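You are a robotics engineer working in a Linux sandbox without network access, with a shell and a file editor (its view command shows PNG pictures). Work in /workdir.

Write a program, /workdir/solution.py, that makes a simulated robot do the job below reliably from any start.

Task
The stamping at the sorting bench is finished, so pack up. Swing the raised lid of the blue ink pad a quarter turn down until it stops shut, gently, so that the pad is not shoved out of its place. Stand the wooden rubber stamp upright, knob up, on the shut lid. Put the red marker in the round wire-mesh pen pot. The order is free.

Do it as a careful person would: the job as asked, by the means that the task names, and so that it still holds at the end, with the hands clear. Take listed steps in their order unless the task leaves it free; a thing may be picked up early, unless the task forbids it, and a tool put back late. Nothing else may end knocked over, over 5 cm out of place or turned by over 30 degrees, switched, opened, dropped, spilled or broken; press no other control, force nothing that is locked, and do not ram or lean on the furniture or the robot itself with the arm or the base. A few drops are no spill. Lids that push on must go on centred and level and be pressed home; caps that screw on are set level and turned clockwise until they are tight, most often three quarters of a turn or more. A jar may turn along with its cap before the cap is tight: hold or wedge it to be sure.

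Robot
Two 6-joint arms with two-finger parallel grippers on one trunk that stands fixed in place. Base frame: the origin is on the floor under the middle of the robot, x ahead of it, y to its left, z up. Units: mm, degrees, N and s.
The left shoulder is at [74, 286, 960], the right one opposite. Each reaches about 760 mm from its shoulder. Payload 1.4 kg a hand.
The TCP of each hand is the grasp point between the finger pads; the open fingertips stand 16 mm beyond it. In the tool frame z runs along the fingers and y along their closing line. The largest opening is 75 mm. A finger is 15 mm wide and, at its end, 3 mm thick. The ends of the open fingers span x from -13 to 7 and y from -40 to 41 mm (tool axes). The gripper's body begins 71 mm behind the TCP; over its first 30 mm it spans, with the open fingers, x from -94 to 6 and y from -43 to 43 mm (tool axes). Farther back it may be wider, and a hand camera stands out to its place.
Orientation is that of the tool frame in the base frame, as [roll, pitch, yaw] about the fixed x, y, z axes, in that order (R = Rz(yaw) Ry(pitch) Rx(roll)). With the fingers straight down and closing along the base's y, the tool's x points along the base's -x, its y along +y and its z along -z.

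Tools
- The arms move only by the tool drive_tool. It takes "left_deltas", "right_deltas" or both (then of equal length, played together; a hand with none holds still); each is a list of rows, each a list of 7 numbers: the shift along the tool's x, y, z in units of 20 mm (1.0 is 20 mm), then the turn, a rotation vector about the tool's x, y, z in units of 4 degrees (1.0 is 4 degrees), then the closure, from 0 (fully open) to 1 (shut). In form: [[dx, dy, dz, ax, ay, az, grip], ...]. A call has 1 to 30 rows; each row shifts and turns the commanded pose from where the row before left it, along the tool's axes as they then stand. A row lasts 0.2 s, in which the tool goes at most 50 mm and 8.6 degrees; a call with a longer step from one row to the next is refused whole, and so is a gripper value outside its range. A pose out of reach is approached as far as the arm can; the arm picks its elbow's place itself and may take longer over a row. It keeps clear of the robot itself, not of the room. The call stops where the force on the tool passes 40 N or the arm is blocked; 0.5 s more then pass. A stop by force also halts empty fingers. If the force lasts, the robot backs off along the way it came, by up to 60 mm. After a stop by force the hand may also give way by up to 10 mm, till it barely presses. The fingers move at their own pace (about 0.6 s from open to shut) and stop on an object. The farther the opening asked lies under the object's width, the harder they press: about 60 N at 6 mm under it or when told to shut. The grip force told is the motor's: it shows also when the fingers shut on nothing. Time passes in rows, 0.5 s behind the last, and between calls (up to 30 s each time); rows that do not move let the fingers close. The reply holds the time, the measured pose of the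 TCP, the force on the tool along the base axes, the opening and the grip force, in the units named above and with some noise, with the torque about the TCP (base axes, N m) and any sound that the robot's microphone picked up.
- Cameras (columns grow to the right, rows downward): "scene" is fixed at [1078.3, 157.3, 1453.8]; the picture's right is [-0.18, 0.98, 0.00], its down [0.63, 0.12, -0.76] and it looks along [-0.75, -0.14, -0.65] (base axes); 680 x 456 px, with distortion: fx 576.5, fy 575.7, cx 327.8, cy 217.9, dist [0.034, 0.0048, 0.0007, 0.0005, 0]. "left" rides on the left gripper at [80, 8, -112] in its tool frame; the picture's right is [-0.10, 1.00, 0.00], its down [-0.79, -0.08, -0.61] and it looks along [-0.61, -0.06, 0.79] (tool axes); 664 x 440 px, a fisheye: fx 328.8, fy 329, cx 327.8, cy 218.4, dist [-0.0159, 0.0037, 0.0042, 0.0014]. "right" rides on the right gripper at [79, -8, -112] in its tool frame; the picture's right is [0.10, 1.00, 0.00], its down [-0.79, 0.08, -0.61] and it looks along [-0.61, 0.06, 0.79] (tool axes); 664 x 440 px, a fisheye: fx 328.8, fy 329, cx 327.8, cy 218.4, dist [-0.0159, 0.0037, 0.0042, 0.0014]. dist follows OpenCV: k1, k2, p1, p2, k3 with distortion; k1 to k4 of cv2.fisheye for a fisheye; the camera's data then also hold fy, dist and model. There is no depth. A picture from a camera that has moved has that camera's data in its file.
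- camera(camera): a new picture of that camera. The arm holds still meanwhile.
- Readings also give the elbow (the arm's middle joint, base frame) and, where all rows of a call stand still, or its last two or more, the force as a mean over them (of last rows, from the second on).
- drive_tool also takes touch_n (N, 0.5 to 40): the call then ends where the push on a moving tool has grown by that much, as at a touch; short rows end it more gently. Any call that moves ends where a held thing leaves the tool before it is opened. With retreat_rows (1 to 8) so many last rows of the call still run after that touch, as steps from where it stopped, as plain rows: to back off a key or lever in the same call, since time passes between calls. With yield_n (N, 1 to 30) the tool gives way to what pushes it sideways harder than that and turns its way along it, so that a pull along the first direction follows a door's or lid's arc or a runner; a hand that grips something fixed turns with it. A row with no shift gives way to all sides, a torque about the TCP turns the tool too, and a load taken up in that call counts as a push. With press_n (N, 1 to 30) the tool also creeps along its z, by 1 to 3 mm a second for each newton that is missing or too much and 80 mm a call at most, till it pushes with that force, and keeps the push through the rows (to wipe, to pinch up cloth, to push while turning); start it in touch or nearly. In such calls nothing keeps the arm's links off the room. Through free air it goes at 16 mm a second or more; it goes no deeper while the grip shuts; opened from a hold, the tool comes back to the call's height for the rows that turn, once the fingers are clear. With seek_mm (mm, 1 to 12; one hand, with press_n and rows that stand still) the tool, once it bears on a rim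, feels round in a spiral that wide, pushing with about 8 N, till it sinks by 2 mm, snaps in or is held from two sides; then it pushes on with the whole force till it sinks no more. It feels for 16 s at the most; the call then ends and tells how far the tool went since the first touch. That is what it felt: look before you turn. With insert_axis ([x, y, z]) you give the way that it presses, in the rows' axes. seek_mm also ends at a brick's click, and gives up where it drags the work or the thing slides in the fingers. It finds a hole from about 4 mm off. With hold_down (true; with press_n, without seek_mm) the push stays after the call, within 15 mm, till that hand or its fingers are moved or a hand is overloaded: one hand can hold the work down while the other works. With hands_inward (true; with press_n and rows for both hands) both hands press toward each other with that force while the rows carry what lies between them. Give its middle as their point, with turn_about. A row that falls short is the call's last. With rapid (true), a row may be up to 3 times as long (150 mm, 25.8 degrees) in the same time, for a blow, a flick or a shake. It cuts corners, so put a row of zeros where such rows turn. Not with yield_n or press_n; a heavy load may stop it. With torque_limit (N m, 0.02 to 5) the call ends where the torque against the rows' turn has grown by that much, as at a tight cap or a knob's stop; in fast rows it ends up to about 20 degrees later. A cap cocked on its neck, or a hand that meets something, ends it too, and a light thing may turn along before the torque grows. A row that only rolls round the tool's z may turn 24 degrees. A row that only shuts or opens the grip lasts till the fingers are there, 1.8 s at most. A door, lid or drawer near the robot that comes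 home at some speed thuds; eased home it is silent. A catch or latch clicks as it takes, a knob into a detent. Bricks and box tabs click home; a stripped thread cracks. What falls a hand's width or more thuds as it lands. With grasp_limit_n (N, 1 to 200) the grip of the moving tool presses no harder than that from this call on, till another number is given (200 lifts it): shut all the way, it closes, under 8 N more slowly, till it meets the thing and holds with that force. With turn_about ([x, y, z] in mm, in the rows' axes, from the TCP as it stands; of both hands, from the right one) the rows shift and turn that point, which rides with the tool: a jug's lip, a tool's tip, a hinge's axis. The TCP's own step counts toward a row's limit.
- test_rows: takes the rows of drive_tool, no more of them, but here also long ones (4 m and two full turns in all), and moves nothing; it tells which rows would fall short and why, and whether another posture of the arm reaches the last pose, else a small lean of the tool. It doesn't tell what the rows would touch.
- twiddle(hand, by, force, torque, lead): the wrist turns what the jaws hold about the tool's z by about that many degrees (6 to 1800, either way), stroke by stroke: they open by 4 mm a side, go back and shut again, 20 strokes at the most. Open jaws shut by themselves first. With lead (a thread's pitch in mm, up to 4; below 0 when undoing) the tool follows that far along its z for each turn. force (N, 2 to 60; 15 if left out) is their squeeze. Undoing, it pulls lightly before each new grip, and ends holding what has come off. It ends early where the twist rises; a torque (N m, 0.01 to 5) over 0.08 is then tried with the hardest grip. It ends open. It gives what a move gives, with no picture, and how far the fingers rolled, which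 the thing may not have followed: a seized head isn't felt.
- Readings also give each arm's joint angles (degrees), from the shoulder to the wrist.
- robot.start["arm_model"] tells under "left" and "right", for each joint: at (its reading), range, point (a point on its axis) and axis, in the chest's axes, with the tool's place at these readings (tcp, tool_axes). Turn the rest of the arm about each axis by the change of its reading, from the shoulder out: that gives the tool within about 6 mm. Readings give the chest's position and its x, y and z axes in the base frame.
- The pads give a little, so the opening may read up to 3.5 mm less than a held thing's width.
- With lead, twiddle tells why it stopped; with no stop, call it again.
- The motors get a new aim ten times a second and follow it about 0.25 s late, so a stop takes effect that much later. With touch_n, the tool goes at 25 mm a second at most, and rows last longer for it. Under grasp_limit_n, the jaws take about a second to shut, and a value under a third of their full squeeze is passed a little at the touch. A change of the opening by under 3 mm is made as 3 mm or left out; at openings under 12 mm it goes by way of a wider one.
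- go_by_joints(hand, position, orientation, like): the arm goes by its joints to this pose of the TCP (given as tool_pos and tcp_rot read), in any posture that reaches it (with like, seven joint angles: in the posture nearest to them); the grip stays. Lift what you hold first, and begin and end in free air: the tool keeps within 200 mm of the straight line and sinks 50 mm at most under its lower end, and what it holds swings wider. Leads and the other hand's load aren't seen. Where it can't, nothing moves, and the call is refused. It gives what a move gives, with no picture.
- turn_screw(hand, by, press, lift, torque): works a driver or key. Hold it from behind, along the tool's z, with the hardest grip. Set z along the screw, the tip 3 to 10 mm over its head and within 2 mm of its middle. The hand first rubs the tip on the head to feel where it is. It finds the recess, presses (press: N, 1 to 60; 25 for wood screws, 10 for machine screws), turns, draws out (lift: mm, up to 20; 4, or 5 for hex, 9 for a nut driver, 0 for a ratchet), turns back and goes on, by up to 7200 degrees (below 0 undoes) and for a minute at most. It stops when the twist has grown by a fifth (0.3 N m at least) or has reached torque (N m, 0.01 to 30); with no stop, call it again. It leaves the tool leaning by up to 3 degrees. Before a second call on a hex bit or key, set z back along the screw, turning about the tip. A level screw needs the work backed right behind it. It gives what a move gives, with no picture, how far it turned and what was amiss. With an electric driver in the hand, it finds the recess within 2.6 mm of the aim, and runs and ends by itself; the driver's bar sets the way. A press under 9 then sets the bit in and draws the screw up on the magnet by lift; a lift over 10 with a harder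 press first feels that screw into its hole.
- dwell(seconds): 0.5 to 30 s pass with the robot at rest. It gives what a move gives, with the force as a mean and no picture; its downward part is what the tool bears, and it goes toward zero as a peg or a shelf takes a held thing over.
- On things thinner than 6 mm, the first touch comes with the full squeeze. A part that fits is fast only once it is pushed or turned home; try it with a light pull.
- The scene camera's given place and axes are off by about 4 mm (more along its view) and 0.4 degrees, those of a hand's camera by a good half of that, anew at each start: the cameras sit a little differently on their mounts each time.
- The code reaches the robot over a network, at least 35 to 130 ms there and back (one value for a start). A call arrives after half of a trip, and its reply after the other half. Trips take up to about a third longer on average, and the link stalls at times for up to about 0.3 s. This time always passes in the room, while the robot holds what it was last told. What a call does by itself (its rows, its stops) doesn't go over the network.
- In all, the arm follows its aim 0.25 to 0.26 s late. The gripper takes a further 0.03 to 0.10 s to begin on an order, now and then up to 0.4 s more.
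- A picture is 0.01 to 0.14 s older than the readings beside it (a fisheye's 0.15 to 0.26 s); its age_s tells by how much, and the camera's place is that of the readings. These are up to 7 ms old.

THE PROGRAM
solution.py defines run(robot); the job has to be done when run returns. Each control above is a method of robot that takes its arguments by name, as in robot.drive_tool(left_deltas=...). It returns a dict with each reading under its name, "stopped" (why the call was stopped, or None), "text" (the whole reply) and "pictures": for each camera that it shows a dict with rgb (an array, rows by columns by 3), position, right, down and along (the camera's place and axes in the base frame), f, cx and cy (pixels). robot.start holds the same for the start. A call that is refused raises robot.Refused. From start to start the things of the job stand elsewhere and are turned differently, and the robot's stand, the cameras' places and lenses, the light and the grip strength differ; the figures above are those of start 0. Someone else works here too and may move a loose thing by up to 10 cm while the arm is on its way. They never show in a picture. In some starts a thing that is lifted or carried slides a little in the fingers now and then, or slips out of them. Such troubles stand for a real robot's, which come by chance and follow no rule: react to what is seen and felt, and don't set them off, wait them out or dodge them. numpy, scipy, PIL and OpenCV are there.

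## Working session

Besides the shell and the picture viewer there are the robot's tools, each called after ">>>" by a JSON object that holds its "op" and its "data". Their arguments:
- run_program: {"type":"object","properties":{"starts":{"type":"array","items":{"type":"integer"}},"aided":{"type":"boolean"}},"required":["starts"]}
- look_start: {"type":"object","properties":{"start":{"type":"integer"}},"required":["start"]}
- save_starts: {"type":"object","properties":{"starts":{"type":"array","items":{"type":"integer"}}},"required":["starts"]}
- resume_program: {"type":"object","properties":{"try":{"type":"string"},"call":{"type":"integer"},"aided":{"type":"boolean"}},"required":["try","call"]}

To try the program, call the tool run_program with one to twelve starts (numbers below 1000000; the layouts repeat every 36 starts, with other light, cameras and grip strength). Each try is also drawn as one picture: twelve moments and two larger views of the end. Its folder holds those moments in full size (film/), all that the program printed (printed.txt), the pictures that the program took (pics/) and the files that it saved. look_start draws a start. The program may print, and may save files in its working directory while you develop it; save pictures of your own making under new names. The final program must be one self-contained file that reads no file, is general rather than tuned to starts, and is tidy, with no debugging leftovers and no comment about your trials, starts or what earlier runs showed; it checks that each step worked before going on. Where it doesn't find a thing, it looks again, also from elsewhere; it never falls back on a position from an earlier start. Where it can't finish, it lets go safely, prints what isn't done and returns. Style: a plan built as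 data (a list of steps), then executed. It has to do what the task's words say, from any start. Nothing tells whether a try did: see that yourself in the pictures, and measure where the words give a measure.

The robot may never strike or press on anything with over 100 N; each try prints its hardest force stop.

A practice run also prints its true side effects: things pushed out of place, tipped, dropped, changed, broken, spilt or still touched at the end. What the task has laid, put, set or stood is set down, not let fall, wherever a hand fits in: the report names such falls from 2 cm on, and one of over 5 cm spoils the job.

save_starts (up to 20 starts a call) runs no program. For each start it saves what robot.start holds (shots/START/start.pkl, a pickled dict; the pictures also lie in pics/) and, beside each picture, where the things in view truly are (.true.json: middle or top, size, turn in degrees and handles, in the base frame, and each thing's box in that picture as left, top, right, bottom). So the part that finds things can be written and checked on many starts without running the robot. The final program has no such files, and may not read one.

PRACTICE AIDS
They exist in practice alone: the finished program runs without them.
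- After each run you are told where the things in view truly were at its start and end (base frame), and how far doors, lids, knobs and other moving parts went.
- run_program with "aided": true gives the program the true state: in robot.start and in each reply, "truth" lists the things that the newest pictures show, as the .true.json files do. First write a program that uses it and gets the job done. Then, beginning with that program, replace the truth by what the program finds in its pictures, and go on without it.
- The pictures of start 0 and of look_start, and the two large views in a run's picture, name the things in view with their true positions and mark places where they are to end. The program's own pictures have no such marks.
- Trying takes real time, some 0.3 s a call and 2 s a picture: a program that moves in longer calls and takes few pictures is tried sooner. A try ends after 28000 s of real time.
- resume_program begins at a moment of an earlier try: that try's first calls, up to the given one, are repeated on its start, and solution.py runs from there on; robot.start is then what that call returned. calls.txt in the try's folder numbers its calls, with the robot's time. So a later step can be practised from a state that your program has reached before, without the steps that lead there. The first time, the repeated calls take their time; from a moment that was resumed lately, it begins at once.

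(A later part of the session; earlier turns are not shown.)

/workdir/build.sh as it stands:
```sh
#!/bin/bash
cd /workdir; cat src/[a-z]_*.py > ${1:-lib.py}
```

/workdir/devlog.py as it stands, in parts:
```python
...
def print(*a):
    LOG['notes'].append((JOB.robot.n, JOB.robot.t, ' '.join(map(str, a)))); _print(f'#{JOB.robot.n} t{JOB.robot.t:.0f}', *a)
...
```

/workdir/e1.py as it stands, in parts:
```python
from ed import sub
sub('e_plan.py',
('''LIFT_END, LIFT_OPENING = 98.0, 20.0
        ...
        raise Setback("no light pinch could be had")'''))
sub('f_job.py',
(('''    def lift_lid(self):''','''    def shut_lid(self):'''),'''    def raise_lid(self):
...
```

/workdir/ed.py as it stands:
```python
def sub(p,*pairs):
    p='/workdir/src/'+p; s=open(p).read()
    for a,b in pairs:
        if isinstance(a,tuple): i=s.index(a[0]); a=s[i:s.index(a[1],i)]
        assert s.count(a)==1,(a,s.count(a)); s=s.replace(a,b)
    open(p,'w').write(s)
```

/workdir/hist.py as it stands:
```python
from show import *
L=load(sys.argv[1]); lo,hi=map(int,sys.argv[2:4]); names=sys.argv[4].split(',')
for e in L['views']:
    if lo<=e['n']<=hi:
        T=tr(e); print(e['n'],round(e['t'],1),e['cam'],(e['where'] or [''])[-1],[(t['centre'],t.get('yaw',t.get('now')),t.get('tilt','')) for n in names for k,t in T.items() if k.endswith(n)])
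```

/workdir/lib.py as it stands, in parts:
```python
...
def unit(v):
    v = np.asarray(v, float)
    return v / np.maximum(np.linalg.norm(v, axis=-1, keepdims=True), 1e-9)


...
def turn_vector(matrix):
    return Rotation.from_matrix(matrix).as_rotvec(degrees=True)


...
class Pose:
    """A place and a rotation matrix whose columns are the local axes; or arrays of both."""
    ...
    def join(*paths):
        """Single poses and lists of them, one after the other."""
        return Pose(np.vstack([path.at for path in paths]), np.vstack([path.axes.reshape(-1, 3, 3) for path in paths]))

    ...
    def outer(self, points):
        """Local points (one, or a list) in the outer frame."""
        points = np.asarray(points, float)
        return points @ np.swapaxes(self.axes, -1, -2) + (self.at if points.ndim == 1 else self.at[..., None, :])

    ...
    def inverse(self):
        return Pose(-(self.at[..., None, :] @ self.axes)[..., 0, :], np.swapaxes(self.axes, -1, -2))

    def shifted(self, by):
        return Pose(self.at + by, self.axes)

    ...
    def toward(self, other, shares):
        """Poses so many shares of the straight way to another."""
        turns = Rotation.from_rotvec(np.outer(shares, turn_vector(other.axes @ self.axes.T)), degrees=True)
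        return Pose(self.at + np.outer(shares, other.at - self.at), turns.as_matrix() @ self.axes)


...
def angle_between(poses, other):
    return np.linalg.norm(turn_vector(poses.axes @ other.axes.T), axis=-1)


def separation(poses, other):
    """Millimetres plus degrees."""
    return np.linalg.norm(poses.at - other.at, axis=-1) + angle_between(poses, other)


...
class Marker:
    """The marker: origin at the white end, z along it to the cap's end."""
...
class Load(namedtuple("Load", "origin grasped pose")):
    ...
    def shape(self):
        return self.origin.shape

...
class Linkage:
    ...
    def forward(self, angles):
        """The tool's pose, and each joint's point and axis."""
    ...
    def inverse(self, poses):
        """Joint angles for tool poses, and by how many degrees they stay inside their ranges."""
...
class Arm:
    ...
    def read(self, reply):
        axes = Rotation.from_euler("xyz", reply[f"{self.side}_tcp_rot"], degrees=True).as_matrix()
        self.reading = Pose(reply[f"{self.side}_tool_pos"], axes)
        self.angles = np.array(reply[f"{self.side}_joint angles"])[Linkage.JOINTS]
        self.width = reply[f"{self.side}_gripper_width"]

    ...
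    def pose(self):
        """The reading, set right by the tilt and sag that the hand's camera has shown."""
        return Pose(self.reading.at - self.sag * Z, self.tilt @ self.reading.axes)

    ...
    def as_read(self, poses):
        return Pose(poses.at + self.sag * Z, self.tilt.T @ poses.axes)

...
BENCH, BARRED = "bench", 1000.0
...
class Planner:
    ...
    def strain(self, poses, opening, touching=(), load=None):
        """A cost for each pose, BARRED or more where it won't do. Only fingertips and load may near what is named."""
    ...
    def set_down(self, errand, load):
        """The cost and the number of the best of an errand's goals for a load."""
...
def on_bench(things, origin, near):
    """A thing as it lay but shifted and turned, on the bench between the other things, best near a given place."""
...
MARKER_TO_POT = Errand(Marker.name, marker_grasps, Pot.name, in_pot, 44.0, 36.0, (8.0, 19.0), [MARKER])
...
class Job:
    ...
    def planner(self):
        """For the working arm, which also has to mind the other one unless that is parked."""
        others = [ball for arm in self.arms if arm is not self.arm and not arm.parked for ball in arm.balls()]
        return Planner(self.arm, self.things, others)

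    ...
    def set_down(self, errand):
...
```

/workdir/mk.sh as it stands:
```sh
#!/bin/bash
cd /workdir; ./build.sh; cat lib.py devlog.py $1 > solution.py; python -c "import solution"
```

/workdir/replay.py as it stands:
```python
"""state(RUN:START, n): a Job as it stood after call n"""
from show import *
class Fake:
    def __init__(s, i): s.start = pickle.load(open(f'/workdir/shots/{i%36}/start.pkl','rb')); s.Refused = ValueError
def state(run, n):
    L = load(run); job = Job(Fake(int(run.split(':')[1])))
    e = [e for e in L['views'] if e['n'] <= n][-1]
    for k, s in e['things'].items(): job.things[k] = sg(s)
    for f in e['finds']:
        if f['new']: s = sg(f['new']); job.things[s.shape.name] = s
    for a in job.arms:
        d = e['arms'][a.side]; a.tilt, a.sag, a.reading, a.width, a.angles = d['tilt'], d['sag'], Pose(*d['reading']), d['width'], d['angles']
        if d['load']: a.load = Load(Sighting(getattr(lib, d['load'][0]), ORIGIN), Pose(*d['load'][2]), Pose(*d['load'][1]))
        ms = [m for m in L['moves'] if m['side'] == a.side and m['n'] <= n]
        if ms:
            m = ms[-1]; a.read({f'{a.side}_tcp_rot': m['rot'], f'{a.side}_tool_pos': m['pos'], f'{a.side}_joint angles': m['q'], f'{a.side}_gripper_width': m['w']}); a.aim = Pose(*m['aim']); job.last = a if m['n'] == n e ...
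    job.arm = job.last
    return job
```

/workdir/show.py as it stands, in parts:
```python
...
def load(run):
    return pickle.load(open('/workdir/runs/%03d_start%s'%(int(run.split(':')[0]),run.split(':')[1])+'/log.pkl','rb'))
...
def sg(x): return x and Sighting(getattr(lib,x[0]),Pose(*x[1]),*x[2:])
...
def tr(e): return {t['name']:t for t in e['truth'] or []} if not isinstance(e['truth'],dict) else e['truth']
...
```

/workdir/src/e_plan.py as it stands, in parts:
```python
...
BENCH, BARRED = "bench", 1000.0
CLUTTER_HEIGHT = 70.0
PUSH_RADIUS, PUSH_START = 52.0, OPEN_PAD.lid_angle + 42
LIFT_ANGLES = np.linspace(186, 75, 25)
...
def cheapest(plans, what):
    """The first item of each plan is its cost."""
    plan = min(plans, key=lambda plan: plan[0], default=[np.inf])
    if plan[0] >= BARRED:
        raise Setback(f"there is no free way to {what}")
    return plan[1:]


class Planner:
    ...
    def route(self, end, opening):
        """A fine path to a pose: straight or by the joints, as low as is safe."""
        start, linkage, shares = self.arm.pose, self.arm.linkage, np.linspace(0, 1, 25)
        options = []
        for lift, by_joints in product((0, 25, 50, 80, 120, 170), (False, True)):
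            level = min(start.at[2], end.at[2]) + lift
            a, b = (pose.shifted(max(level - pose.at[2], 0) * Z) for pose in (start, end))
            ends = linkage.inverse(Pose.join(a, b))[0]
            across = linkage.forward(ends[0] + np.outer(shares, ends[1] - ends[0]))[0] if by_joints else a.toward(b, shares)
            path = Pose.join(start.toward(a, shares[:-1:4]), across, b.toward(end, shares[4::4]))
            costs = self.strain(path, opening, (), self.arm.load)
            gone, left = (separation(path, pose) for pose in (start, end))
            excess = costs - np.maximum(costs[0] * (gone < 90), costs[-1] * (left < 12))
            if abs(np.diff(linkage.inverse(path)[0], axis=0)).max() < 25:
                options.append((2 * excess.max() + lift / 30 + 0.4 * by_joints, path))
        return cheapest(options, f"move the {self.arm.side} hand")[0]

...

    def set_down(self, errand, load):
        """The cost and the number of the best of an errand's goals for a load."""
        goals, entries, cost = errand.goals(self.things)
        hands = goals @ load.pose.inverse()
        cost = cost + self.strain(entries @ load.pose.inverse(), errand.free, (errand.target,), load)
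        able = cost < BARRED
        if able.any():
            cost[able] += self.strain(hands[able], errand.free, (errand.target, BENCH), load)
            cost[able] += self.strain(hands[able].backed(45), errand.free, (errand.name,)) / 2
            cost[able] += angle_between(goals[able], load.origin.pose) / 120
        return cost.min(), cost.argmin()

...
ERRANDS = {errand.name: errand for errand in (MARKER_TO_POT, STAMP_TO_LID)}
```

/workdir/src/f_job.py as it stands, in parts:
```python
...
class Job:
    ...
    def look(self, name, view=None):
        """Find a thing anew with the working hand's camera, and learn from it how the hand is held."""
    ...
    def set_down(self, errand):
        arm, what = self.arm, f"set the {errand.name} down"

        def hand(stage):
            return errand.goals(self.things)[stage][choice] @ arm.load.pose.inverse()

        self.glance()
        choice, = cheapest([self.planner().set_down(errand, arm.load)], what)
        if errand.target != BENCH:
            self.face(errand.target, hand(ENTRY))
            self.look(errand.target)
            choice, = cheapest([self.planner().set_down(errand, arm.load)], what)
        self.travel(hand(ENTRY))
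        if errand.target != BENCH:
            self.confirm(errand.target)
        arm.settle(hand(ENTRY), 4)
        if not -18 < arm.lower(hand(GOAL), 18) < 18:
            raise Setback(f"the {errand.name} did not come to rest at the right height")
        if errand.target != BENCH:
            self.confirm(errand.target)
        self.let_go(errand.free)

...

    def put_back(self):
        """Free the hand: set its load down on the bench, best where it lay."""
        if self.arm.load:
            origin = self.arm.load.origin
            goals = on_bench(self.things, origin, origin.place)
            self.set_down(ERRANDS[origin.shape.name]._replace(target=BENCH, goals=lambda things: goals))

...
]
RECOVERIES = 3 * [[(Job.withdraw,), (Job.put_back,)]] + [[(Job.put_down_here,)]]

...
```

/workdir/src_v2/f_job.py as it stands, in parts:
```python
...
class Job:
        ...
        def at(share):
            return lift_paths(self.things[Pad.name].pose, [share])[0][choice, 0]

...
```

```bash
cd /workdir; export OMP_NUM_THREADS=1 OPENBLAS_NUM_THREADS=1; python show.py 37:14 finds 20 32 | cut -c1-220; python show.py 37:14 moves 20 34 | cut -c1-180; echo; python show.py 37:24 finds 40 80 | cut -c1-220; python show.py 37:24 moves 46 85 | cut -c1-180; python hist.py 37:24 46 90 marker,pot | cut -c1-200; ./build.sh solution.py
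```

```text
22 scene locate/glance any None share None -> ('SHUT_PAD', [534, -254, 728], 1.25, 'tilt', 0.1, 'sag', 0.1) off None {'SHUT_PAD': 1.25} 
22 scene locate/glance again SHUT_PAD share 0.98 -> ('SHUT_PAD', [534, -254, 728], 1.25, 'tilt', 0.1, 'sag', 0.1) off 12 {} 
22 scene locate/glance any None share None -> ('POT', [354, 116, 722], 2.12, 'tilt', 0.1, 'sag', -0.0) off None {'POT': 2.12} 
22 scene locate/glance again POT share 1.0 -> ('POT', [354, 116, 722], 2.12, 'tilt', 0.1, 'sag', -0.0) off 0 {} 
22 scene locate/glance any None share None -> ('MARKER', [520, 49, 727], 2.86, 'tilt', 0.0, 'sag', -0.0) off None {'MARKER': 2.86} 
22 scene locate/glance again MARKER share 1.0 -> ('MARKER', [520, 49, 727], 2.86, 'tilt', 0.0, 'sag', -0.0) off 1 {} 
22 scene locate/glance any None share None -> ('STAMP', [374, -181, 740], 2.66, 'tilt', 0.1, 'sag', 0.0) off None {'STAMP': 2.66} 
22 scene locate/glance again STAMP share 1.0 -> ('STAMP', [374, -181, 740], 2.66, 'tilt', 0.1, 'sag', 0.0) off 0 {} 
24 right do/check_lid any None share None -> ('SHUT_PAD', [540, -252, 728], 1.84, 'tilt', 0.7, 'sag', -0.4) off None {'SHUT_PAD': 1.84, 'OPEN_PAD': 0.67, 'FLAT_PAD': 0.41} 
24 right do/check_lid again SHUT_PAD share 1.0 -> ('SHUT_PAD', [540, -252, 728], 1.84, 'tilt', 0.7, 'sag', -0.4) off 3 {} 
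25 scene locate/glance any None share None -> ('SHUT_PAD', [534, -253, 728], 1.37, 'tilt', 0.1, 'sag', 0.0) off None {'SHUT_PAD': 1.37} 
25 scene locate/glance again SHUT_PAD share 1.0 -> ('SHUT_PAD', [534, -253, 728], 1.37, 'tilt', 0.1, 'sag', 0.0) off 9 {} 
25 scene locate/glance any None share None -> ('POT', [354, 116, 722], 2.18, 'tilt', 0.1, 'sag', -0.0) off None {'POT': 2.18} 
25 scene locate/glance again POT share 1.0 -> ('POT', [354, 116, 722], 2.18, 'tilt', 0.1, 'sag', -0.0) off 0 {} 
25 scene locate/glance any None share None -> ('MARKER', [519, 49, 727], 2.86, 'tilt', 0.0, 'sag', -0.0) off None {'MARKER': 2.86} 
25 scene locate/glance again MARKER share 1.0 -> ('MARKER', [519, 49, 727], 2.86, 'tilt', 0.0, 'sag', -0.0) off 1 {} 
25 scene locate/glance any None share None -> ('STAMP', [373, -181, 740], 2.66, 'tilt', 0.1, 'sag', -0.0) off None {'STAMP': 2.66} 
25 scene locate/glance again STAMP share 1.0 -> ('STAMP', [373, -181, 740], 2.66, 'tilt', 0.1, 'sag', -0.0) off 1 {} 
27 right pick/look any None share None -> ('MARKER', [521, 60, 727], 2.38, 'tilt', 3.6, 'sag', 2.5) off None {'MARKER': 2.38} 
27 right pick/look again MARKER share 1.0 -> ('MARKER', [521, 60, 727], 2.38, 'tilt', 3.6, 'sag', 2.5) off 15 {} 
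28 scene locate/glance any None share None -> ('SHUT_PAD', [533, -253, 728], 1.39, 'tilt', 0.1, 'sag', 0.1) off None {'SHUT_PAD': 1.39} 
28 scene locate/glance again SHUT_PAD share 1.0 -> ('SHUT_PAD', [533, -253, 728], 1.39, 'tilt', 0.1, 'sag', 0.1) off 11 {} 
28 scene locate/glance any None share None -> ('POT', [354, 116, 722], 2.07, 'tilt', 0.1, 'sag', 0.0) off None {'POT': 2.07} 
28 scene locate/glance again POT share 1.0 -> ('POT', [354, 116, 722], 2.07, 'tilt', 0.1, 'sag', 0.0) off 0 {} 
28 scene locate/glance any None share None -> ('MARKER', [520, 49, 727], 2.86, 'tilt', 0.0, 'sag', 0.0) off None {'MARKER': 2.86} 
28 scene locate/glance again MARKER share 1.0 -> ('MARKER', [520, 49, 727], 2.86, 'tilt', 0.0, 'sag', 0.0) off 15 {} 
28 scene locate/glance any None share None -> ('STAMP', [374, -181, 740], 2.66, 'tilt', 0.1, 'sag', -0.0) off None {'STAMP': 2.66} 
28 scene locate/glance again STAMP share 1.0 -> ('STAMP', [374, -181, 740], 2.66, 'tilt', 0.1, 'sag', -0.0) off 1 {} 
31 left pick/look any None share None -> ('MARKER', [520, 42, 727], 2.66, 'tilt', 1.8, 'sag', 2.1) off None {'MARKER': 2.66} 
31 left pick/look again MARKER share 1.0 -> ('MARKER', [520, 42, 727], 2.66, 'tilt', 1.8, 'sag', 2.1) off 19 {} 
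20 58.5 r 3 do/shut_lid/lower [540.7, -236.8, 752.7] lag [2.6, 0.4, 4.0] 0.9 F [2, 0, 3] w 0.0  
21 60.3 r 6 attempt/do/shut_lid [533.7, -237.1, 797.2] lag [-4.4, 0.1, -11.5] 1.2 F [0, 0, -2] w 0.0  
23 63.7 r 4 check_lid/overlook/travel [500.7, -268.6, 841.7] lag [-1.3, 2.7, -9.3] 1.0 F [6, 1, -2] w 75.0  
26 74.3 r 13 pick/face/travel [436.5, 47.7, 846.4] lag [0.2, -1.0, 8.1] 0.4 F [0, -1, 1] w 75.0  
29 82.9 r 24 park/retire/travel [234.3, -505.5, 1023.2] lag [0.9, 1.3, -0.2] 0.3 F [-2, 4, -4] w 75.0  
30 87.6 l 20 pick/face/travel [464.4, 64.2, 840.1] lag [2.9, 1.5, 3.6] 1.0 F [2, -1, 0] w 75.0  
32 90.9 l 7 do/pick/travel [454.7, 46.4, 783.5] lag [-2.0, 1.7, -6.0] 1.1 F [4, -4, -1] w 43.9  
34 92.9 l 2 do/pick/settle [456.9, 47.1, 771.0] lag [-2.7, 0.1, -3.1] 0.7 F [2, -1, -1] w 43.9  

41 left pick/confirm any None share None -> ('MARKER', [626, 64, 727], 1.79, 'tilt', 1.6, 'sag', -4.0) off None {'MARKER': 1.79} 
41 left pick/confirm again MARKER share 1.0 -> ('MARKER', [626, 64, 727], 1.79, 'tilt', 1.6, 'sag', -4.0) off 2 {} 
51 left pick/confirm any None share None -> ('MARKER', [629, 63, 727], 0.96, 'tilt', 0.3, 'sag', -1.6) off None {'MARKER': 0.96} 
51 left pick/confirm again MARKER share 1.0 -> ('MARKER', [629, 63, 727], 0.96, 'tilt', 0.3, 'sag', -1.6) off 4 {} 
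54 scene set_down/glance any None share None -> ('SHUT_PAD', [570, -116, 728], 1.38, 'tilt', 0.0, 'sag', 0.1) off None {'SHUT_PAD': 1.38} 
54 scene set_down/glance again SHUT_PAD share 0.92 -> ('SHUT_PAD', [570, -116, 728], 1.38, 'tilt', 0.0, 'sag', 0.1) off 6 {} 
54 scene set_down/glance any None share None -> ('POT', [477, 268, 722], 2.39, 'tilt', 0.0, 'sag', -0.0) off None {'POT': 2.39} 
54 scene set_down/glance again POT share 1.0 -> ('POT', [477, 268, 722], 2.39, 'tilt', 0.0, 'sag', -0.0) off 1 {} 
54 scene set_down/glance any None share None -> ('STAMP', [444, -215, 740], 2.09, 'tilt', 0.0, 'sag', -0.0) off None {'STAMP': 2.09} 
54 scene set_down/glance again STAMP share 0.88 -> ('STAMP', [444, -215, 740], 2.09, 'tilt', 0.0, 'sag', -0.0) off 1 {} 
57 left set_down/look any None share None -> ('POT', [472, 279, 722], 2.43, 'tilt', 7.3, 'sag', 7.9) off None {'POT': 2.43} 
57 left set_down/look again POT share 1.0 -> ('POT', [472, 279, 722], 2.43, 'tilt', 7.3, 'sag', 7.9) off 11 {} 
61 left set_down/confirm any None share None -> ('POT', [415, 392, 722], 0.22, 'tilt', 5.5, 'sag', 3.5) off None {'POT': 0.22} 
61 left set_down/confirm again POT share 0.12 -> None off None {} 
67 scene set_down/glance any None share None -> ('SHUT_PAD', [570, -117, 728], 1.34, 'tilt', 0.0, 'sag', 0.1) off None {'SHUT_PAD': 1.34} 
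67 scene set_down/glance again SHUT_PAD share 1.0 -> ('SHUT_PAD', [570, -117, 728], 1.34, 'tilt', 0.0, 'sag', 0.1) off 8 {} 
67 scene set_down/glance any None share None -> ('POT', [472, 275, 722], 2.27, 'tilt', 0.1, 'sag', 0.1) off None {'POT': 2.27} 
67 scene set_down/glance again POT share 0.98 -> ('POT', [472, 275, 722], 2.27, 'tilt', 0.1, 'sag', 0.1) off 4 {} 
67 scene set_down/glance any None share None -> ('STAMP', [444, -216, 740], 1.53, 'tilt', 0.0, 'sag', -0.0) off None {'STAMP': 1.53} 
67 scene set_down/glance again STAMP share 1.0 -> ('STAMP', [444, -216, 740], 1.53, 'tilt', 0.0, 'sag', -0.0) off 2 {} 
68 scene set_down/glance any None share None -> ('SHUT_PAD', [570, -116, 728], 1.36, 'tilt', 0.0, 'sag', 0.0) off None {'SHUT_PAD': 1.36} 
68 scene set_down/glance again SHUT_PAD share 1.0 -> ('SHUT_PAD', [570, -116, 728], 1.36, 'tilt', 0.0, 'sag', 0.0) off 7 {} 
68 scene set_down/glance any None share None -> ('POT', [472, 275, 722], 2.26, 'tilt', 0.0, 'sag', 0.1) off None {'POT': 2.26} 
68 scene set_down/glance again POT share 0.98 -> ('POT', [472, 275, 722], 2.26, 'tilt', 0.0, 'sag', 0.1) off 4 {} 
68 scene set_down/glance any None share None -> ('STAMP', [443, -216, 740], 1.51, 'tilt', 0.1, 'sag', -0.1) off None {'STAMP': 1.51} 
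68 scene set_down/glance again STAMP share 1.0 -> ('STAMP', [443, -216, 740], 1.51, 'tilt', 0.1, 'sag', -0.1) off 3 {} 
69 scene set_down/glance any None share None -> ('SHUT_PAD', [570, -116, 728], 1.35, 'tilt', 0.0, 'sag', 0.1) off None {'SHUT_PAD': 1.35} 
69 scene set_down/glance again SHUT_PAD share 1.0 -> ('SHUT_PAD', [570, -116, 728], 1.35, 'tilt', 0.0, 'sag', 0.1) off 7 {} 
69 scene set_down/glance any None share None -> ('POT', [472, 275, 722], 2.31, 'tilt', 0.1, 'sag', 0.1) off None {'POT': 2.31} 
69 scene set_down/glance again POT share 0.98 -> ('POT', [472, 275, 722], 2.31, 'tilt', 0.1, 'sag', 0.1) off 4 {} 
69 scene set_down/glance any None share None -> ('STAMP', [443, -215, 740], 1.51, 'tilt', 0.0, 'sag', -0.0) off None {'STAMP': 1.51} 
69 scene set_down/glance again STAMP share 1.0 -> ('STAMP', [443, -215, 740], 1.51, 'tilt', 0.0, 'sag', -0.0) off 3 {} 
46 98.2 l 1 do/pick/lower [569.1, 69.6, 724.4] lag [-0.4, -0.8, 6.8] 0.4 F [-6, 2, 3] w 44.1  
47 98.9 l 1 do/pick/lower [569.4, 70.4, 724.2] lag [-0.1, 0.0, 9.6] 0.4 F [-12, 5, 5] w 44.1  
48 99.7 l 1 do/pick/lower [569.3, 69.4, 724.4] lag [-0.2, -1.0, 12.8] 0.4 F [-8, 4, 4] w 44.1  
49 100.6 l 1 do/pick/lower [569.0, 68.8, 724.3] lag [-0.5, -1.6, 15.7] 0.3 F [-13, 6, 7] w 44.1  
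50 101.8 l 3 do/pick/lower [569.6, 69.9, 724.8] lag [0.1, -0.5, 3.5] 0.3 F [4, -3, 1] w 44.1  
52 105.2 l 7 do/pick/grip [569.7, 69.0, 724.9] lag [0.2, -1.4, 3.6] 0.2 F [-3, 1, 1] w 12.9  
53 107.3 l 8 attempt/do/pick [564.1, 72.2, 769.0] lag [-5.4, 1.8, -12.3] 1.2 F [0, 0, -3] w 12.9  
55 115.3 l 30 set_down/face/travel [361.5, 253.2, 934.6] lag [-0.2, -0.4, -2.9] 1.0 F [0, 2, -1] w 12.9  
56 117.1 l 6 set_down/face/travel [332.2, 279.1, 960.0] lag [0.3, -1.1, -2.3] 0.9 F [0, 0, 0] w 12.9  
58 124.9 l 30 do/set_down/travel [301.0, 268.9, 920.6] lag [-2.9, 0.7, 0.7] 0.8 F [-5, 1, -1] w 12.9  
59 131.5 l 30 do/set_down/travel [434.1, 249.4, 980.4] lag [-2.9, 0.0, -0.4] 0.7 F [-6, -3, -2] w 12.9  
60 134.4 l 12 do/set_down/travel [465.7, 287.4, 973.5] lag [-1.5, -0.2, 3.3] 1.0 F [1, 0, 1] w 12.9  
62 136.2 l 1 do/set_down/settle [467.0, 287.4, 968.9] lag [-1.5, -0.4, 2.0] 0.9 F [-1, -1, 0] w 12.9  
63 137.2 l 2 do/set_down/lower [468.3, 287.7, 963.3] lag [-0.3, -0.2, 4.4] 1.0 F [0, 0, 2] w 12.9  
64 138.2 l 2 do/set_down/lower [470.3, 287.0, 962.4] lag [2.3, -0.8, 11.5] 1.5 F [0, 0, 3] w 12.9  
65 139.2 l 2 do/set_down/lower [471.1, 286.4, 961.7] lag [4.6, -1.7, 18.8] 2.6 F [0, -1, 6] w 12.9  
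66 140.4 l 3 do/set_down/lower [466.6, 286.2, 959.8] lag [0.1, -1.9, 1.1] 0.7 F [-2, -2, -2] w 12.9  
70 146.2 l 2 do/put_down_here/lower [468.2, 285.9, 958.0] lag [1.7, -2.2, 7.3] 0.8 F [-3, -2, 2] w 12.9  
71 147.2 l 2 do/put_down_here/lower [467.5, 286.6, 949.5] lag [1.8, -1.7, 6.8] 0.8 F [1, 1, 2] w 12.9  
72 148.2 l 2 do/put_down_here/lower [467.0, 286.9, 942.4] lag [1.8, -1.2, 7.7] 0.8 F [-2, -1, 2] w 12.9  
73 149.2 l 2 do/put_down_here/lower [466.5, 286.9, 933.0] lag [1.5, -0.8, 6.3] 0.8 F [0, 0, 2] w 12.9  
74 150.1 l 2 do/put_down_here/lower [466.5, 286.2, 925.5] lag [1.4, -1.2, 6.8] 0.8 F [1, 1, 2] w 12.9  
75 151.1 l 2 do/put_down_here/lower [466.4, 286.3, 918.4] lag [1.3, -1.1, 7.7] 0.9 F [0, 0, 1] w 12.9  
76 152.1 l 2 do/put_down_here/lower [466.3, 286.4, 908.7] lag [1.1, -0.9, 6.0] 0.8 F [0, 0, 1] w 12.9  
77 153.1 l 2 do/put_down_here/lower [466.5, 286.4, 901.6] lag [1.1, -0.8, 6.9] 0.8 F [0, 1, 1] w 12.9  
78 154.0 l 2 do/put_down_here/lower [466.8, 285.8, 892.9] lag [1.4, -1.3, 6.2] 0.7 F [3, 2, 1] w 12.9  
79 155.0 l 2 do/put_down_here/lower [466.2, 286.7, 885.1] lag [0.9, -0.6, 6.4] 0.7 F [2, 2, 1] w 12.9  
80 156.0 l 2 do/put_down_here/lower [466.3, 286.5, 877.9] lag [0.8, -0.6, 7.2] 0.7 F [0, 0, 2] w 12.9  
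81 157.0 l 2 do/put_down_here/lower [467.0, 286.1, 869.0] lag [1.3, -0.8, 6.3] 0.8 F [0, 1, 3] w 12.9  
82 158.2 l 2 do/put_down_here/lower [468.2, 286.8, 868.5] lag [2.7, -0.2, 13.8] 1.6 F [-2, -2, 7] w 12.9  
83 159.2 l 2 do/put_down_here/lower [470.1, 284.4, 867.4] lag [5.4, -2.3, 20.7] 3.2 F [-1, 0, 7] w 12.9  
84 160.4 l 3 do/put_down_here/lower [467.4, 284.7, 867.9] lag [2.7, -2.0, 3.5] 2.0 F [1, 1, -1] w 12.9  
85 161.6 l 3 put_down_here/let_go/grip [464.0, 284.7, 864.3] lag [-0.7, -2.0, -0.1] 0.9 F [-4, -2, 0] w 16.0  
51 101.8 left confirm [([615.0, 55.0, 727.0], -90.0, 90), ([470.0, 274.0, 769.0], -116.0, 0)]
54 107.3 scene glance [([609.0, 59.0, 769.0], 97.0, 91), ([470.0, 274.0, 769.0], -116.0, 0)]
57 117.1 left look [([328.0, 274.0, 915.0], 49.0, 172), ([470.0, 274.0, 769.0], -116.0, 0)]
61 134.4 left confirm [([456.0, 293.0, 917.0], -70.0, 168), ([470.0, 274.0, 769.0], -116.0, 0)]
67 140.4 scene glance [([456.0, 289.0, 903.0], -70.0, 169), ([466.0, 280.0, 769.0], -111.0, 0)]
68 140.4 scene glance [([456.0, 289.0, 903.0], -70.0, 169), ([466.0, 280.0, 769.0], -111.0, 0)]
69 140.4 scene glance [([456.0, 289.0, 903.0], -70.0, 169), ([466.0, 280.0, 769.0], -111.0, 0)]
```

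>>> {"op": "run_program", "data": {"starts": [25,26]}}

```text
start 25: the program ran to its end; ended at 248 s after 128 calls; force stops 0; side effects: none; picture: runs/038_start25/film.png
truly, at the start (base frame, mm): ink pad lid middle [552.0, -213.0, 764.0], turned to 85.0 degrees (shut 0.0, open 180.0); rubber stamp middle [306.0, -258.0, 759.0], turned -93.0 degrees; ink pad middle [530.0, -181.0, 726.0], turned -145.0 degrees; red marker middle [465.0, 105.0, 727.0], turned -90.0 degrees; pen pot middle [490.0, 282.0, 769.0], turned 84.0 degrees; marker cap middle [532.0, 105.0, 727.0], turned -90.0 degrees
truly, at the end (base frame, mm): ink pad lid middle [530.0, -181.0, 733.0], turned to -0.0 degrees (shut 0.0, open 180.0); rubber stamp middle [528.0, -173.0, 775.0], turned -131.0 degrees; ink pad middle [530.0, -181.0, 726.0], turned -145.0 degrees; red marker middle [493.0, 281.0, 814.0], turned -29.0 degrees; pen pot middle [490.0, 282.0, 769.0], turned 84.0 degrees; marker cap middle [493.0, 281.0, 747.0], turned -29.0 degrees
truly, parts that move: ink pad lid turns from 0 (shut) to 180 (open) degrees: 85 at the start, -0 to 85 on the way, -0 at the end; large catalogue cover turns from 0 (shut) to 178 (open) degrees: -0 at the start, -0 to -0 on the way, -0 at the end
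All done.

start 26: the program ran to its end; ended at 301 s after 171 calls; force stops 0; side effects: none; picture: runs/038_start26/film.png
truly, at the start (base frame, mm): ink pad lid middle [483.0, -85.0, 764.0], turned to 85.0 degrees (shut 0.0, open 180.0); rubber stamp middle [341.0, -180.0, 759.0], turned -147.0 degrees; ink pad middle [477.0, -46.0, 726.0], turned -171.0 degrees; red marker middle [515.0, 55.0, 727.0], turned -90.0 degrees; pen pot middle [343.0, 68.0, 769.0], turned -8.0 degrees; marker cap middle [581.0, 55.0, 727.0], turned -90.0 degrees
truly, at the end (base frame, mm): ink pad lid middle [393.0, -54.0, 733.0], turned to -0.0 degrees (shut 0.0, open 180.0); rubber stamp middle [392.0, -45.0, 775.0], turned -171.0 degrees; ink pad middle [393.0, -54.0, 726.0], turned -171.0 degrees; red marker middle [340.0, 48.0, 802.0], turned -42.0 degrees; pen pot middle [342.0, 66.0, 769.0], turned -7.0 degrees
truly, parts that move: ink pad lid turns from 0 (shut) to 180 (open) degrees: 85 at the start, -0 to 85 on the way, -0 at the end
setback: the left arm stopped short: the red marker slipped out
setback: the marker is not in the pot
setback: the red marker has been moved
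setback: the marker is not in the pot
All done.
```

```bash
cd /workdir; export OMP_NUM_THREADS=1 OPENBLAS_NUM_THREADS=1; cat > held.py <<'E'
"""held.py RUN:START... : believed against true marker while held"""
from show import *
def true_marker(t):
    yaw,tilt=t['yaw'],t['tilt']; return np.array(t['centre']),yaw,tilt
for run in sys.argv[1:]:
  L=load(run)
  for e in L['views']:
    T=tr(e)
    for side,a in e['arms'].items():
        if a['load'] and a['load'][0]=='MARKER' and 'red marker' in T:
            P=Pose(*a['pose'])@Pose(*a['load'][1]); t=T['red marker']; G=Pose(*a['load'][2]); H=Pose(*a['load'][1])
            cap=T.get('marker cap'); c=P.outer(74.5*Z); ax=P.axes[:,2]
            s=f"{run} {e['n']} {e['cam']} {e['where'][-1]} centre err {(c-t['centre']).round()} axis {ax.round(2)} tilt {np.degrees(np.arccos(ax[2])):.0f}/{t['tilt']}"
            if cap: d=unit(np.array(cap['centre'])-t['centre']); s+=f" true axis {d.round(2)} cap end err {(P.outer(164.5*Z)-(np.array(t['centre'])+90*d)).round()} white end err {(P.at-(np.array(t['centre'])-74.5*d)).round()}"
            print(s,'learned',turn_vector(a['tilt']).round(1),round(a['sag'],1),'slid',separation(G,H).round())
E
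python held.py 37:24 37:14 37:15 37:19 37:20 37:32 | cut -c1-260; python show.py 37:24 views "[57,61,67]" 0.75
```

```text
37:24 54 scene glance centre err [ 1. 10.  5.] axis [ 1.   -0.09 -0.04] tilt 92/91 true axis [ 1.   -0.01 -0.03] cap end err [1. 3. 4.] white end err [ 2. 15.  5.] learned [ 2.3 -6.7  0.2] -16.5 slid 0.0
37:24 57 left look centre err [ 9. 13. 15.] axis [-0.   -0.01 -1.  ] tilt 179/172 true axis [ 0.07 -0.12 -0.99] cap end err [ 2. 22. 14.] white end err [15.  5. 16.] learned [ 2.3 -6.7  0.2] -16.5 slid 0.0
37:24 61 left confirm centre err [ 15. -14.  18.] axis [ 0.01  0.02 -1.  ] tilt 179/168 true axis [-0.12  0.17 -0.98] cap end err [ 26. -27.  16.] white end err [ 6. -3. 20.] learned [-4.7 -8.7  0.6] -8.7 slid 0.0
37:24 67 scene glance centre err [ 16. -13.  19.] axis [ 0.   -0.03 -1.  ] tilt 178/169 true axis [-0.13  0.13 -0.98] cap end err [ 28. -27.  17.] white end err [ 6. -1. 20.] learned [-4.7 -8.7  0.6] -8.7 slid 0.0
37:24 68 scene glance centre err [ 16. -13.  19.] axis [ 0.   -0.03 -1.  ] tilt 178/169 true axis [-0.13  0.13 -0.98] cap end err [ 28. -27.  17.] white end err [ 6. -1. 20.] learned [-4.7 -8.7  0.6] -8.7 slid 0.0
37:24 69 scene glance centre err [ 16. -13.  19.] axis [ 0.   -0.03 -1.  ] tilt 178/169 true axis [-0.13  0.13 -0.98] cap end err [ 28. -27.  17.] white end err [ 6. -1. 20.] learned [-4.7 -8.7  0.6] -8.7 slid 0.0
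37:14 52 scene glance centre err [-3. -7.  5.] axis [ 1.   -0.03 -0.02] tilt 91/91 true axis [ 1.   -0.03 -0.01] cap end err [-3. -7.  4.] white end err [-3. -7.  5.] learned [4.4 2.1 0.1] 2.1 slid 0.0
37:14 55 left look centre err [-3.  9.  3.] axis [-0.    0.01 -1.  ] tilt 179/176 true axis [-0.03 -0.06 -1.  ] cap end err [-0. 15.  3.] white end err [-5.  4.  3.] learned [4.4 2.1 0.1] 2.1 slid 0.0
37:14 57 left confirm centre err [-3. -0.  5.] axis [ 0.01  0.01 -1.  ] tilt 179/178 true axis [-0.03 -0.03 -1.  ] cap end err [1. 3. 4.] white end err [-6. -3.  5.] learned [ 1.8  2.5 -0. ] 1.9 slid 5.0
37:14 81 left confirm centre err [-4.  3.  4.] axis [-0.01 -0.04 -1.  ] tilt 178/176 true axis [-0.03 -0.04 -1.  ] cap end err [-2.  3.  4.] white end err [-6.  2.  4.] learned [ 1.8  2.5 -0. ] 1.9 slid 0.0
37:15 48 scene glance centre err [ 4. -4.  2.] axis [ 0.68 -0.74  0.01] tilt 90/91 true axis [ 0.71 -0.7  -0.01] cap end err [ 0. -7.  3.] white end err [ 7. -1. -0.] learned [ 2.4 -3.2  0. ] -0.4 slid 0.0
37:15 50 right look centre err [ 4. -3.  0.] axis [ 0.17 -0.01 -0.99] tilt 170/171 true axis [ 0.15 -0.04 -0.99] cap end err [ 7. -0.  1.] white end err [ 3. -6.  0.] learned [ 2.4 -3.2  0. ] -0.4 slid 0.0
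37:15 52 right confirm centre err [ 1. -5.  3.] axis [ 0.12 -0.11 -0.99] tilt 171/172 true axis [ 0.12 -0.07 -0.99] cap end err [ 1. -8.  3.] white end err [ 1. -2.  3.] learned [-2.  -1.7  0.1] -1.4 slid 0.0
37:15 75 right confirm centre err [ 1. -4. -2.] axis [ 0.11 -0.09 -0.99] tilt 172/173 true axis [ 0.1  -0.06 -0.99] cap end err [ 2. -7. -1.] white end err [ 1. -2. -2.] learned [-2.  -1.7  0.1] -1.4 slid 5.0
37:19 49 scene glance centre err [-9. -9.  2.] axis [ 1.    0.01 -0.01] tilt 90/91 true axis [ 1.   -0.01 -0.01] cap end err [-9. -7.  3.] white end err [ -9. -10.   1.] learned [3.2 3.1 0.1] 6.7 slid 0.0
37:19 52 left look centre err [-7.  3. -4.] axis [ 0.    0.01 -1.  ] tilt 179/174 true axis [ 0.03 -0.09 -1.  ] cap end err [-10.  13.  -5.] white end err [-5. -4. -4.] learned [3.2 3.1 0.1] 6.7 slid 0.0
37:19 54 left confirm centre err [-4. -3. -8.] axis [ 0.01 -0.02 -1.  ] tilt 179/177 true axis [-0.01 -0.06 -1.  ] cap end err [-1.  1. -8.] white end err [-6. -6. -8.] learned [-0.3  0.4  0.1] 3.2 slid 10.0
37:19 82 left confirm centre err [-4. -2. -8.] axis [ 0.   -0.03 -1.  ] tilt 178/176 true axis [-0.01 -0.06 -1.  ] cap end err [-2.  1. -8.] white end err [-6. -4. -8.] learned [-0.3  0.4  0.1] 3.2 slid 8.0
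37:20 46 scene glance centre err [ 3. -1.  0.] axis [ 0.69 -0.73 -0.02] tilt 91/91 true axis [ 0.69 -0.72 -0.02] cap end err [ 2. -1. -0.] white end err [ 3. -0.  1.] learned [ 3.8 -1.1  0. ] 0.5 slid 0.0
37:20 48 right look centre err [-3.  4. -3.] axis [ 0.01 -0.01 -1.  ] tilt 179/176 true axis [-0.01 -0.07 -1.  ] cap end err [-0. 10. -4.] white end err [-5. -1. -3.] learned [ 3.8 -1.1  0. ] 0.5 slid 0.0
37:20 50 right confirm centre err [-4.  3. -2.] axis [ 0.02 -0.01 -1.  ] tilt 179/179 true axis [ 0.  0. -1.] cap end err [-2.  2. -2.] white end err [-5.  4. -2.] learned [-0.3 -0.4  0. ] -0.3 slid 0.0
37:20 76 right confirm centre err [-3.  3. -2.] axis [-0.02  0.04 -1.  ] tilt 177/176 true axis [-0.03  0.06 -1.  ] cap end err [-3.  1. -2.] white end err [-4.  4. -2.] learned [-0.3 -0.4  0. ] -0.3 slid 0.0
37:32 50 scene glance centre err [1. 1. 5.] axis [ 1.   -0.02 -0.01] tilt 91/91 true axis [ 1.    0.   -0.01] cap end err [ 1. -1.  5.] white end err [2. 2. 4.] learned [ 2.1 -0.6  0. ] -3.8 slid 0.0
37:32 53 left look centre err [3. 1. 5.] axis [-0.01 -0.01 -1.  ] tilt 179/176 true axis [ 0.04 -0.06 -1.  ] cap end err [-1.  6.  5.] white end err [ 8. -2.  5.] learned [ 2.1 -0.6  0. ] -3.8 slid 0.0
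37:32 57 left confirm centre err [ 7. -6. -4.] axis [ 0.03  0.01 -1.  ] tilt 178/178 true axis [ 0.03  0.01 -1.  ] cap end err [ 7. -7. -4.] white end err [ 7. -6. -4.] learned [-1.4 -0.1  0. ] -3.9 slid 10.0
37:32 84 left confirm centre err [ 0. -3.  2.] axis [ 0.   -0.03 -1.  ] tilt 178/178 true axis [ 0.03 -0.03 -1.  ] cap end err [-2. -2.  2.] white end err [ 2. -3.  2.] learned [-1.4 -0.1  0. ] -3.9 slid 0.0
[57, 61, 67]
```

View /workdir/v/s.png

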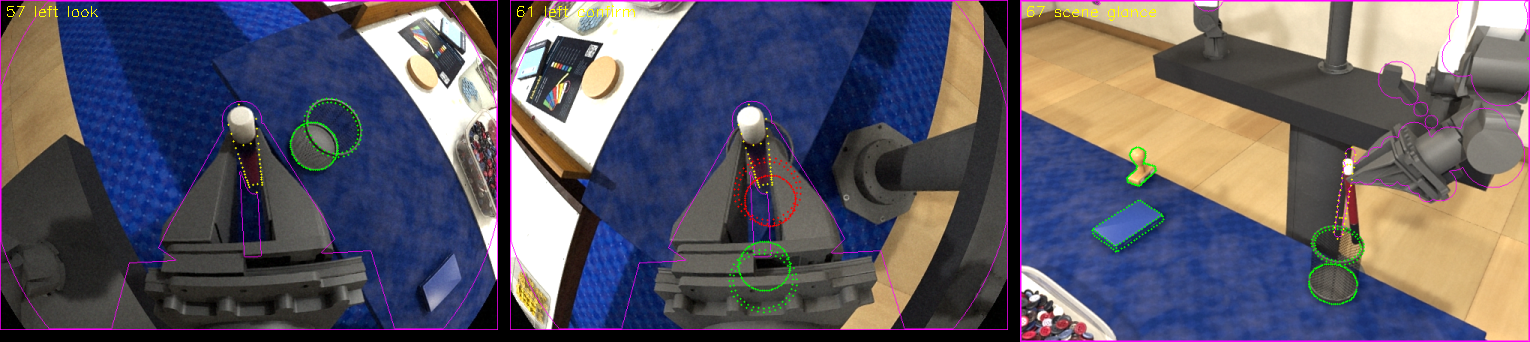

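```bash
cd /workdir; export OMP_NUM_THREADS=1 OPENBLAS_NUM_THREADS=1; cat > v/t4.py <<'E'
import sys; sys.path.insert(0,'/workdir')
from replay import *
job = state('37:24', 66); L=load('37:24'); a=job.arm
origin=sg([e for e in L['views'] if e['n']==51][0]['finds'][-1]['new']); a.load=a.load._replace(origin=origin)
job.things.pop(Marker.name,None)
goals=on_bench(job.things,origin,origin.place); E=MARKER_TO_POT._replace(target=BENCH,goals=lambda t:goals)
P=job.planner(); c,k=P.set_down(E,a.load); end=goals[1][k]@a.load.pose.inverse()
print(c,k,a.angles,a.linkage.inverse(a.as_read(end)),a.linkage.inverse(end), a.linkage.inverse(a.pose), P.strain(Pose.join(a.pose,end),a.width,(),a.load))
start,linkage,shares=a.pose,a.linkage,np.linspace(0,1,25)
for lift,by in product((0,50,120,170),(False,True)):
    level=min(start.at[2],end.at[2])+lift
    A,B=(p.shifted(max(level-p.at[2],0)*Z) for p in (start,end)); ends=linkage.inverse(Pose.join(A,B))[0]
    across=linkage.forward(ends[0]+np.outer(shares,ends[1]-ends[0]))[0] if by else A.toward(B,shares)
    path=Pose.join(start.toward(A,shares[:-1:4]),across,B.toward(end,shares[4::4]))
    print(lift,by,abs(np.diff(linkage.inverse(path)[0],axis=0)).max().round(),P.strain(path,a.width,(),a.load).round().astype(int)[4:].tolist())
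E
python v/t4.py
```

```text
0.34873193733392127 0 [-20.   22.  103.4  49.7  41.9 104.4] (array([ 26.70900566,  67.38328859,  50.48873424,  38.891177  ,
       102.50031985,  17.86137662]), array(12.80287724)) (array([ 26.67733051,  56.93704716,  72.23121256,  17.88369196,
       102.56030697,  18.5419499 ]), array(40.41827564)) (array([-21.39766119,  19.7338541 , 110.43855681,  38.01613862,
        34.42368129, 105.03503855]), array(12.96496145)) [0.12104627 0.21356801]
0 False 4.0 [0, 0, 0, 0, 0, 0, 0, 0, 0, 0, 0, 0, 0, 0, 0, 0, 0, 0, 0, 0, 0, 0, 0, 0, 0, 0, 0, 0, 0, 0, 0, 0, 0]
0 True 4.0 [0, 0, 0, 0, 0, 0, 0, 0, 0, 0, 0, 0, 0, 0, 0, 0, 0, 0, 0, 0, 0, 0, 0, 0, 0, 0, 0, 0, 0, 0, 0, 0, 0]
50 False 4.0 [0, 0, 0, 0, 0, 0, 0, 0, 0, 0, 0, 0, 0, 0, 0, 0, 0, 0, 0, 0, 0, 0, 0, 0, 1, 1, 1, 1, 1, 1, 0, 0, 0]
50 True 4.0 [0, 0, 0, 0, 0, 0, 0, 0, 0, 0, 0, 0, 0, 0, 0, 0, 0, 0, 0, 0, 0, 0, 0, 0, 0, 1, 1, 1, 1, 1, 0, 0, 0]
120 False 4.0 [0, 0, 0, 0, 0, 0, 0, 0, 0, 0, 0, 0, 0, 0, 0, 0, 0, 0, 0, 1, 1, 3, 4, 1005, 2006, 2007, 2008, 1005, 3, 2, 1, 0, 0]
120 True 4.0 [0, 0, 0, 0, 0, 0, 0, 0, 0, 0, 0, 0, 0, 0, 0, 0, 0, 0, 0, 0, 0, 1, 2, 3, 1004, 2006, 2008, 1005, 3, 2, 1, 0, 0]
170 False 8.0 [0, 0, 0, 0, 0, 0, 0, 0, 0, 0, 0, 0, 0, 0, 0, 0, 0, 1, 3, 1005, 2007, 2229, 2229, 2229, 2229, 2229, 2229, 2229, 2007, 3, 2, 1, 0]
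170 True 8.0 [0, 0, 0, 0, 0, 0, 0, 0, 0, 0, 0, 0, 0, 0, 0, 0, 0, 0, 1, 2, 1004, 2007, 2009, 2229, 2229, 2229, 2229, 2229, 2007, 3, 2, 1, 0]
```

```bash
cd /workdir; export OMP_NUM_THREADS=1 OPENBLAS_NUM_THREADS=1; python - <<'E'
s=open('replay.py').read()
s=s.replace("    e = [e for e in L['views'] if e['n'] <= n][-1]\n","    e = ([e for e in L['views'] if e['n'] > n] + L['views'][-1:])[0]\n")
s=s.replace("    for f in e['finds']:\n        if f['new']: s = sg(f['new']); job.things[s.shape.name] = s\n","")
open('replay.py','w').write(s)
E
python v/t4.py | cut -c1-260
```

```text
0.34873193733392127 0 [-20.   22.  103.4  49.7  41.9 104.4] (array([ 26.70900566,  67.38328859,  50.48873424,  38.891177  ,
       102.50031985,  17.86137662]), array(12.80287724)) (array([ 26.67733051,  56.93704716,  72.23121256,  17.88369196,
       102.56030697,  18.5419499 ]), array(40.41827564)) (array([-21.39766119,  19.7338541 , 110.43855681,  38.01613862,
        34.42368129, 105.03503855]), array(12.96496145)) [1.69591933 0.21356801]
0 False 4.0 [2, 2, 2, 4, 1007, 1009, 1009, 5, 2, 0, 0, 0, 0, 0, 0, 0, 0, 0, 0, 0, 0, 0, 0, 0, 0, 0, 0, 0, 0, 0, 0, 0, 0]
0 True 4.0 [2, 2, 2, 4, 1008, 1009, 1008, 4, 1, 0, 0, 0, 0, 0, 0, 0, 0, 0, 0, 0, 0, 0, 0, 0, 0, 0, 0, 0, 0, 0, 0, 0, 0]
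50 False 4.0 [2, 2, 2, 3, 5, 1007, 1009, 4, 1, 0, 0, 0, 0, 0, 0, 0, 0, 0, 0, 0, 0, 0, 0, 0, 1, 1, 1, 1, 1, 1, 0, 0, 0]
50 True 4.0 [2, 2, 2, 4, 1007, 1009, 1007, 4, 1, 0, 0, 0, 0, 0, 0, 0, 0, 0, 0, 0, 0, 0, 0, 0, 0, 1, 1, 1, 1, 1, 0, 0, 0]
120 False 4.0 [2, 2, 2, 2, 3, 4, 4, 3, 1, 0, 0, 0, 0, 0, 0, 0, 0, 0, 0, 1, 1, 3, 4, 1005, 2006, 2007, 2008, 1005, 3, 2, 1, 0, 0]
120 True 4.0 [2, 2, 2, 3, 5, 1006, 1006, 2, 0, 0, 0, 0, 0, 0, 0, 0, 0, 0, 0, 0, 0, 1, 2, 3, 1004, 2006, 2008, 1005, 3, 2, 1, 0, 0]
170 False 8.0 [2, 2, 2, 2, 2, 2, 2, 1, 0, 0, 0, 0, 0, 0, 0, 0, 0, 1, 3, 1005, 2007, 2229, 2229, 2229, 2229, 2229, 2229, 2229, 2007, 3, 2, 1, 0]
170 True 8.0 [2, 2, 2, 2, 3, 4, 3, 1, 0, 0, 0, 0, 0, 0, 0, 0, 0, 0, 1, 2, 1004, 2007, 2009, 2229, 2229, 2229, 2229, 2229, 2007, 3, 2, 1, 0]
```

```bash
cd /workdir; export OMP_NUM_THREADS=1 OPENBLAS_NUM_THREADS=1; cat > v/e.py <<'E'
import sys; sys.path.insert(0,'/workdir')
from ed import sub
sub('e_plan.py',
 ("""        for lift, by_joints in product((0, 25, 50, 80, 120, 170), (False, True)):
            level = min(start.at[2], end.at[2]) + lift
            a, b = (pose.shifted(max(level - pose.at[2], 0) * Z) for pose in (start, end))
""", """        for rise, fall, by_joints in product(ROUTE_LIFTS, ROUTE_LIFTS, (False, True)):
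            a, b = start.shifted(rise * Z), end.shifted(fall * Z)
"""),
 ("lift / 30 + 0.4", "(rise + fall) / 60 + 0.4"),
 ("CLUTTER_HEIGHT = 70.0\n", "CLUTTER_HEIGHT, ROUTE_LIFTS = 70.0, (0, 25, 55, 95, 150)\n"),
 ('''    def set_down(self, errand, load):
        """The cost and the number of the best of an errand's goals for a load."""
        goals, entries, cost = errand.goals(self.things)
        hands = goals @ load.pose.inverse()
''', '''    def set_down(self, errand, load, as_held=False):
        """The cost and the number of the best of an errand's goals for a load, or of those that need little turning."""
        goals, entries, cost = errand.goals(self.things)
        hands = goals @ load.pose.inverse()
        if as_held:
            turns = angle_between(hands, self.arm.pose)
            cost = cost + np.square(turns / 20) + BARRED * (turns > 40)
'''))
sub('f_job.py',
 ("""            self.look(errand.target)
            choice, = cheapest([self.planner().set_down(errand, arm.load)], what)
""", """            self.look(errand.target)
            choice, = cheapest([self.planner().set_down(errand, arm.load, as_held=True)], what)
"""),
 ("    def put_back(self):\n", '''    def deliver(self):
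        """Try once more to take the load where it belongs."""
        if self.arm.load:
            self.set_down(ERRANDS[self.arm.load.shape.name])

    def put_back(self):
'''),
 ("RECOVERIES = 3 * [[(Job.withdraw,), (Job.put_back,)]] + [[(Job.put_down_here,)]]", "RECOVERIES = 2 * [[(Job.withdraw,), (Job.deliver,)]] + 3 * [[(Job.withdraw,), (Job.put_back,)]] + [[(Job.put_down_here,)]]"))
E
python v/e.py; ./mk.sh; sed -n 45,62p runs/038_start26/calls.txt | cut -c1-200
```

```text
45 95.7 s camera
46 99.2 s drive_tool
47 102.5 s drive_tool
48 105.1 s drive_tool
49 108.1 s drive_tool
50 108.2 s camera
51 114.8 s drive_tool
52 114.9 s camera
53 120.8 s drive_tool
54 120.9 s camera
55 124.5 s drive_tool
56 124.6 s camera
57 126.8 s drive_tool
58 126.9 s camera
59 129.2 s drive_tool
60 129.4 s camera
61 131.3 s drive_tool
62 132.3 s drive_tool
```

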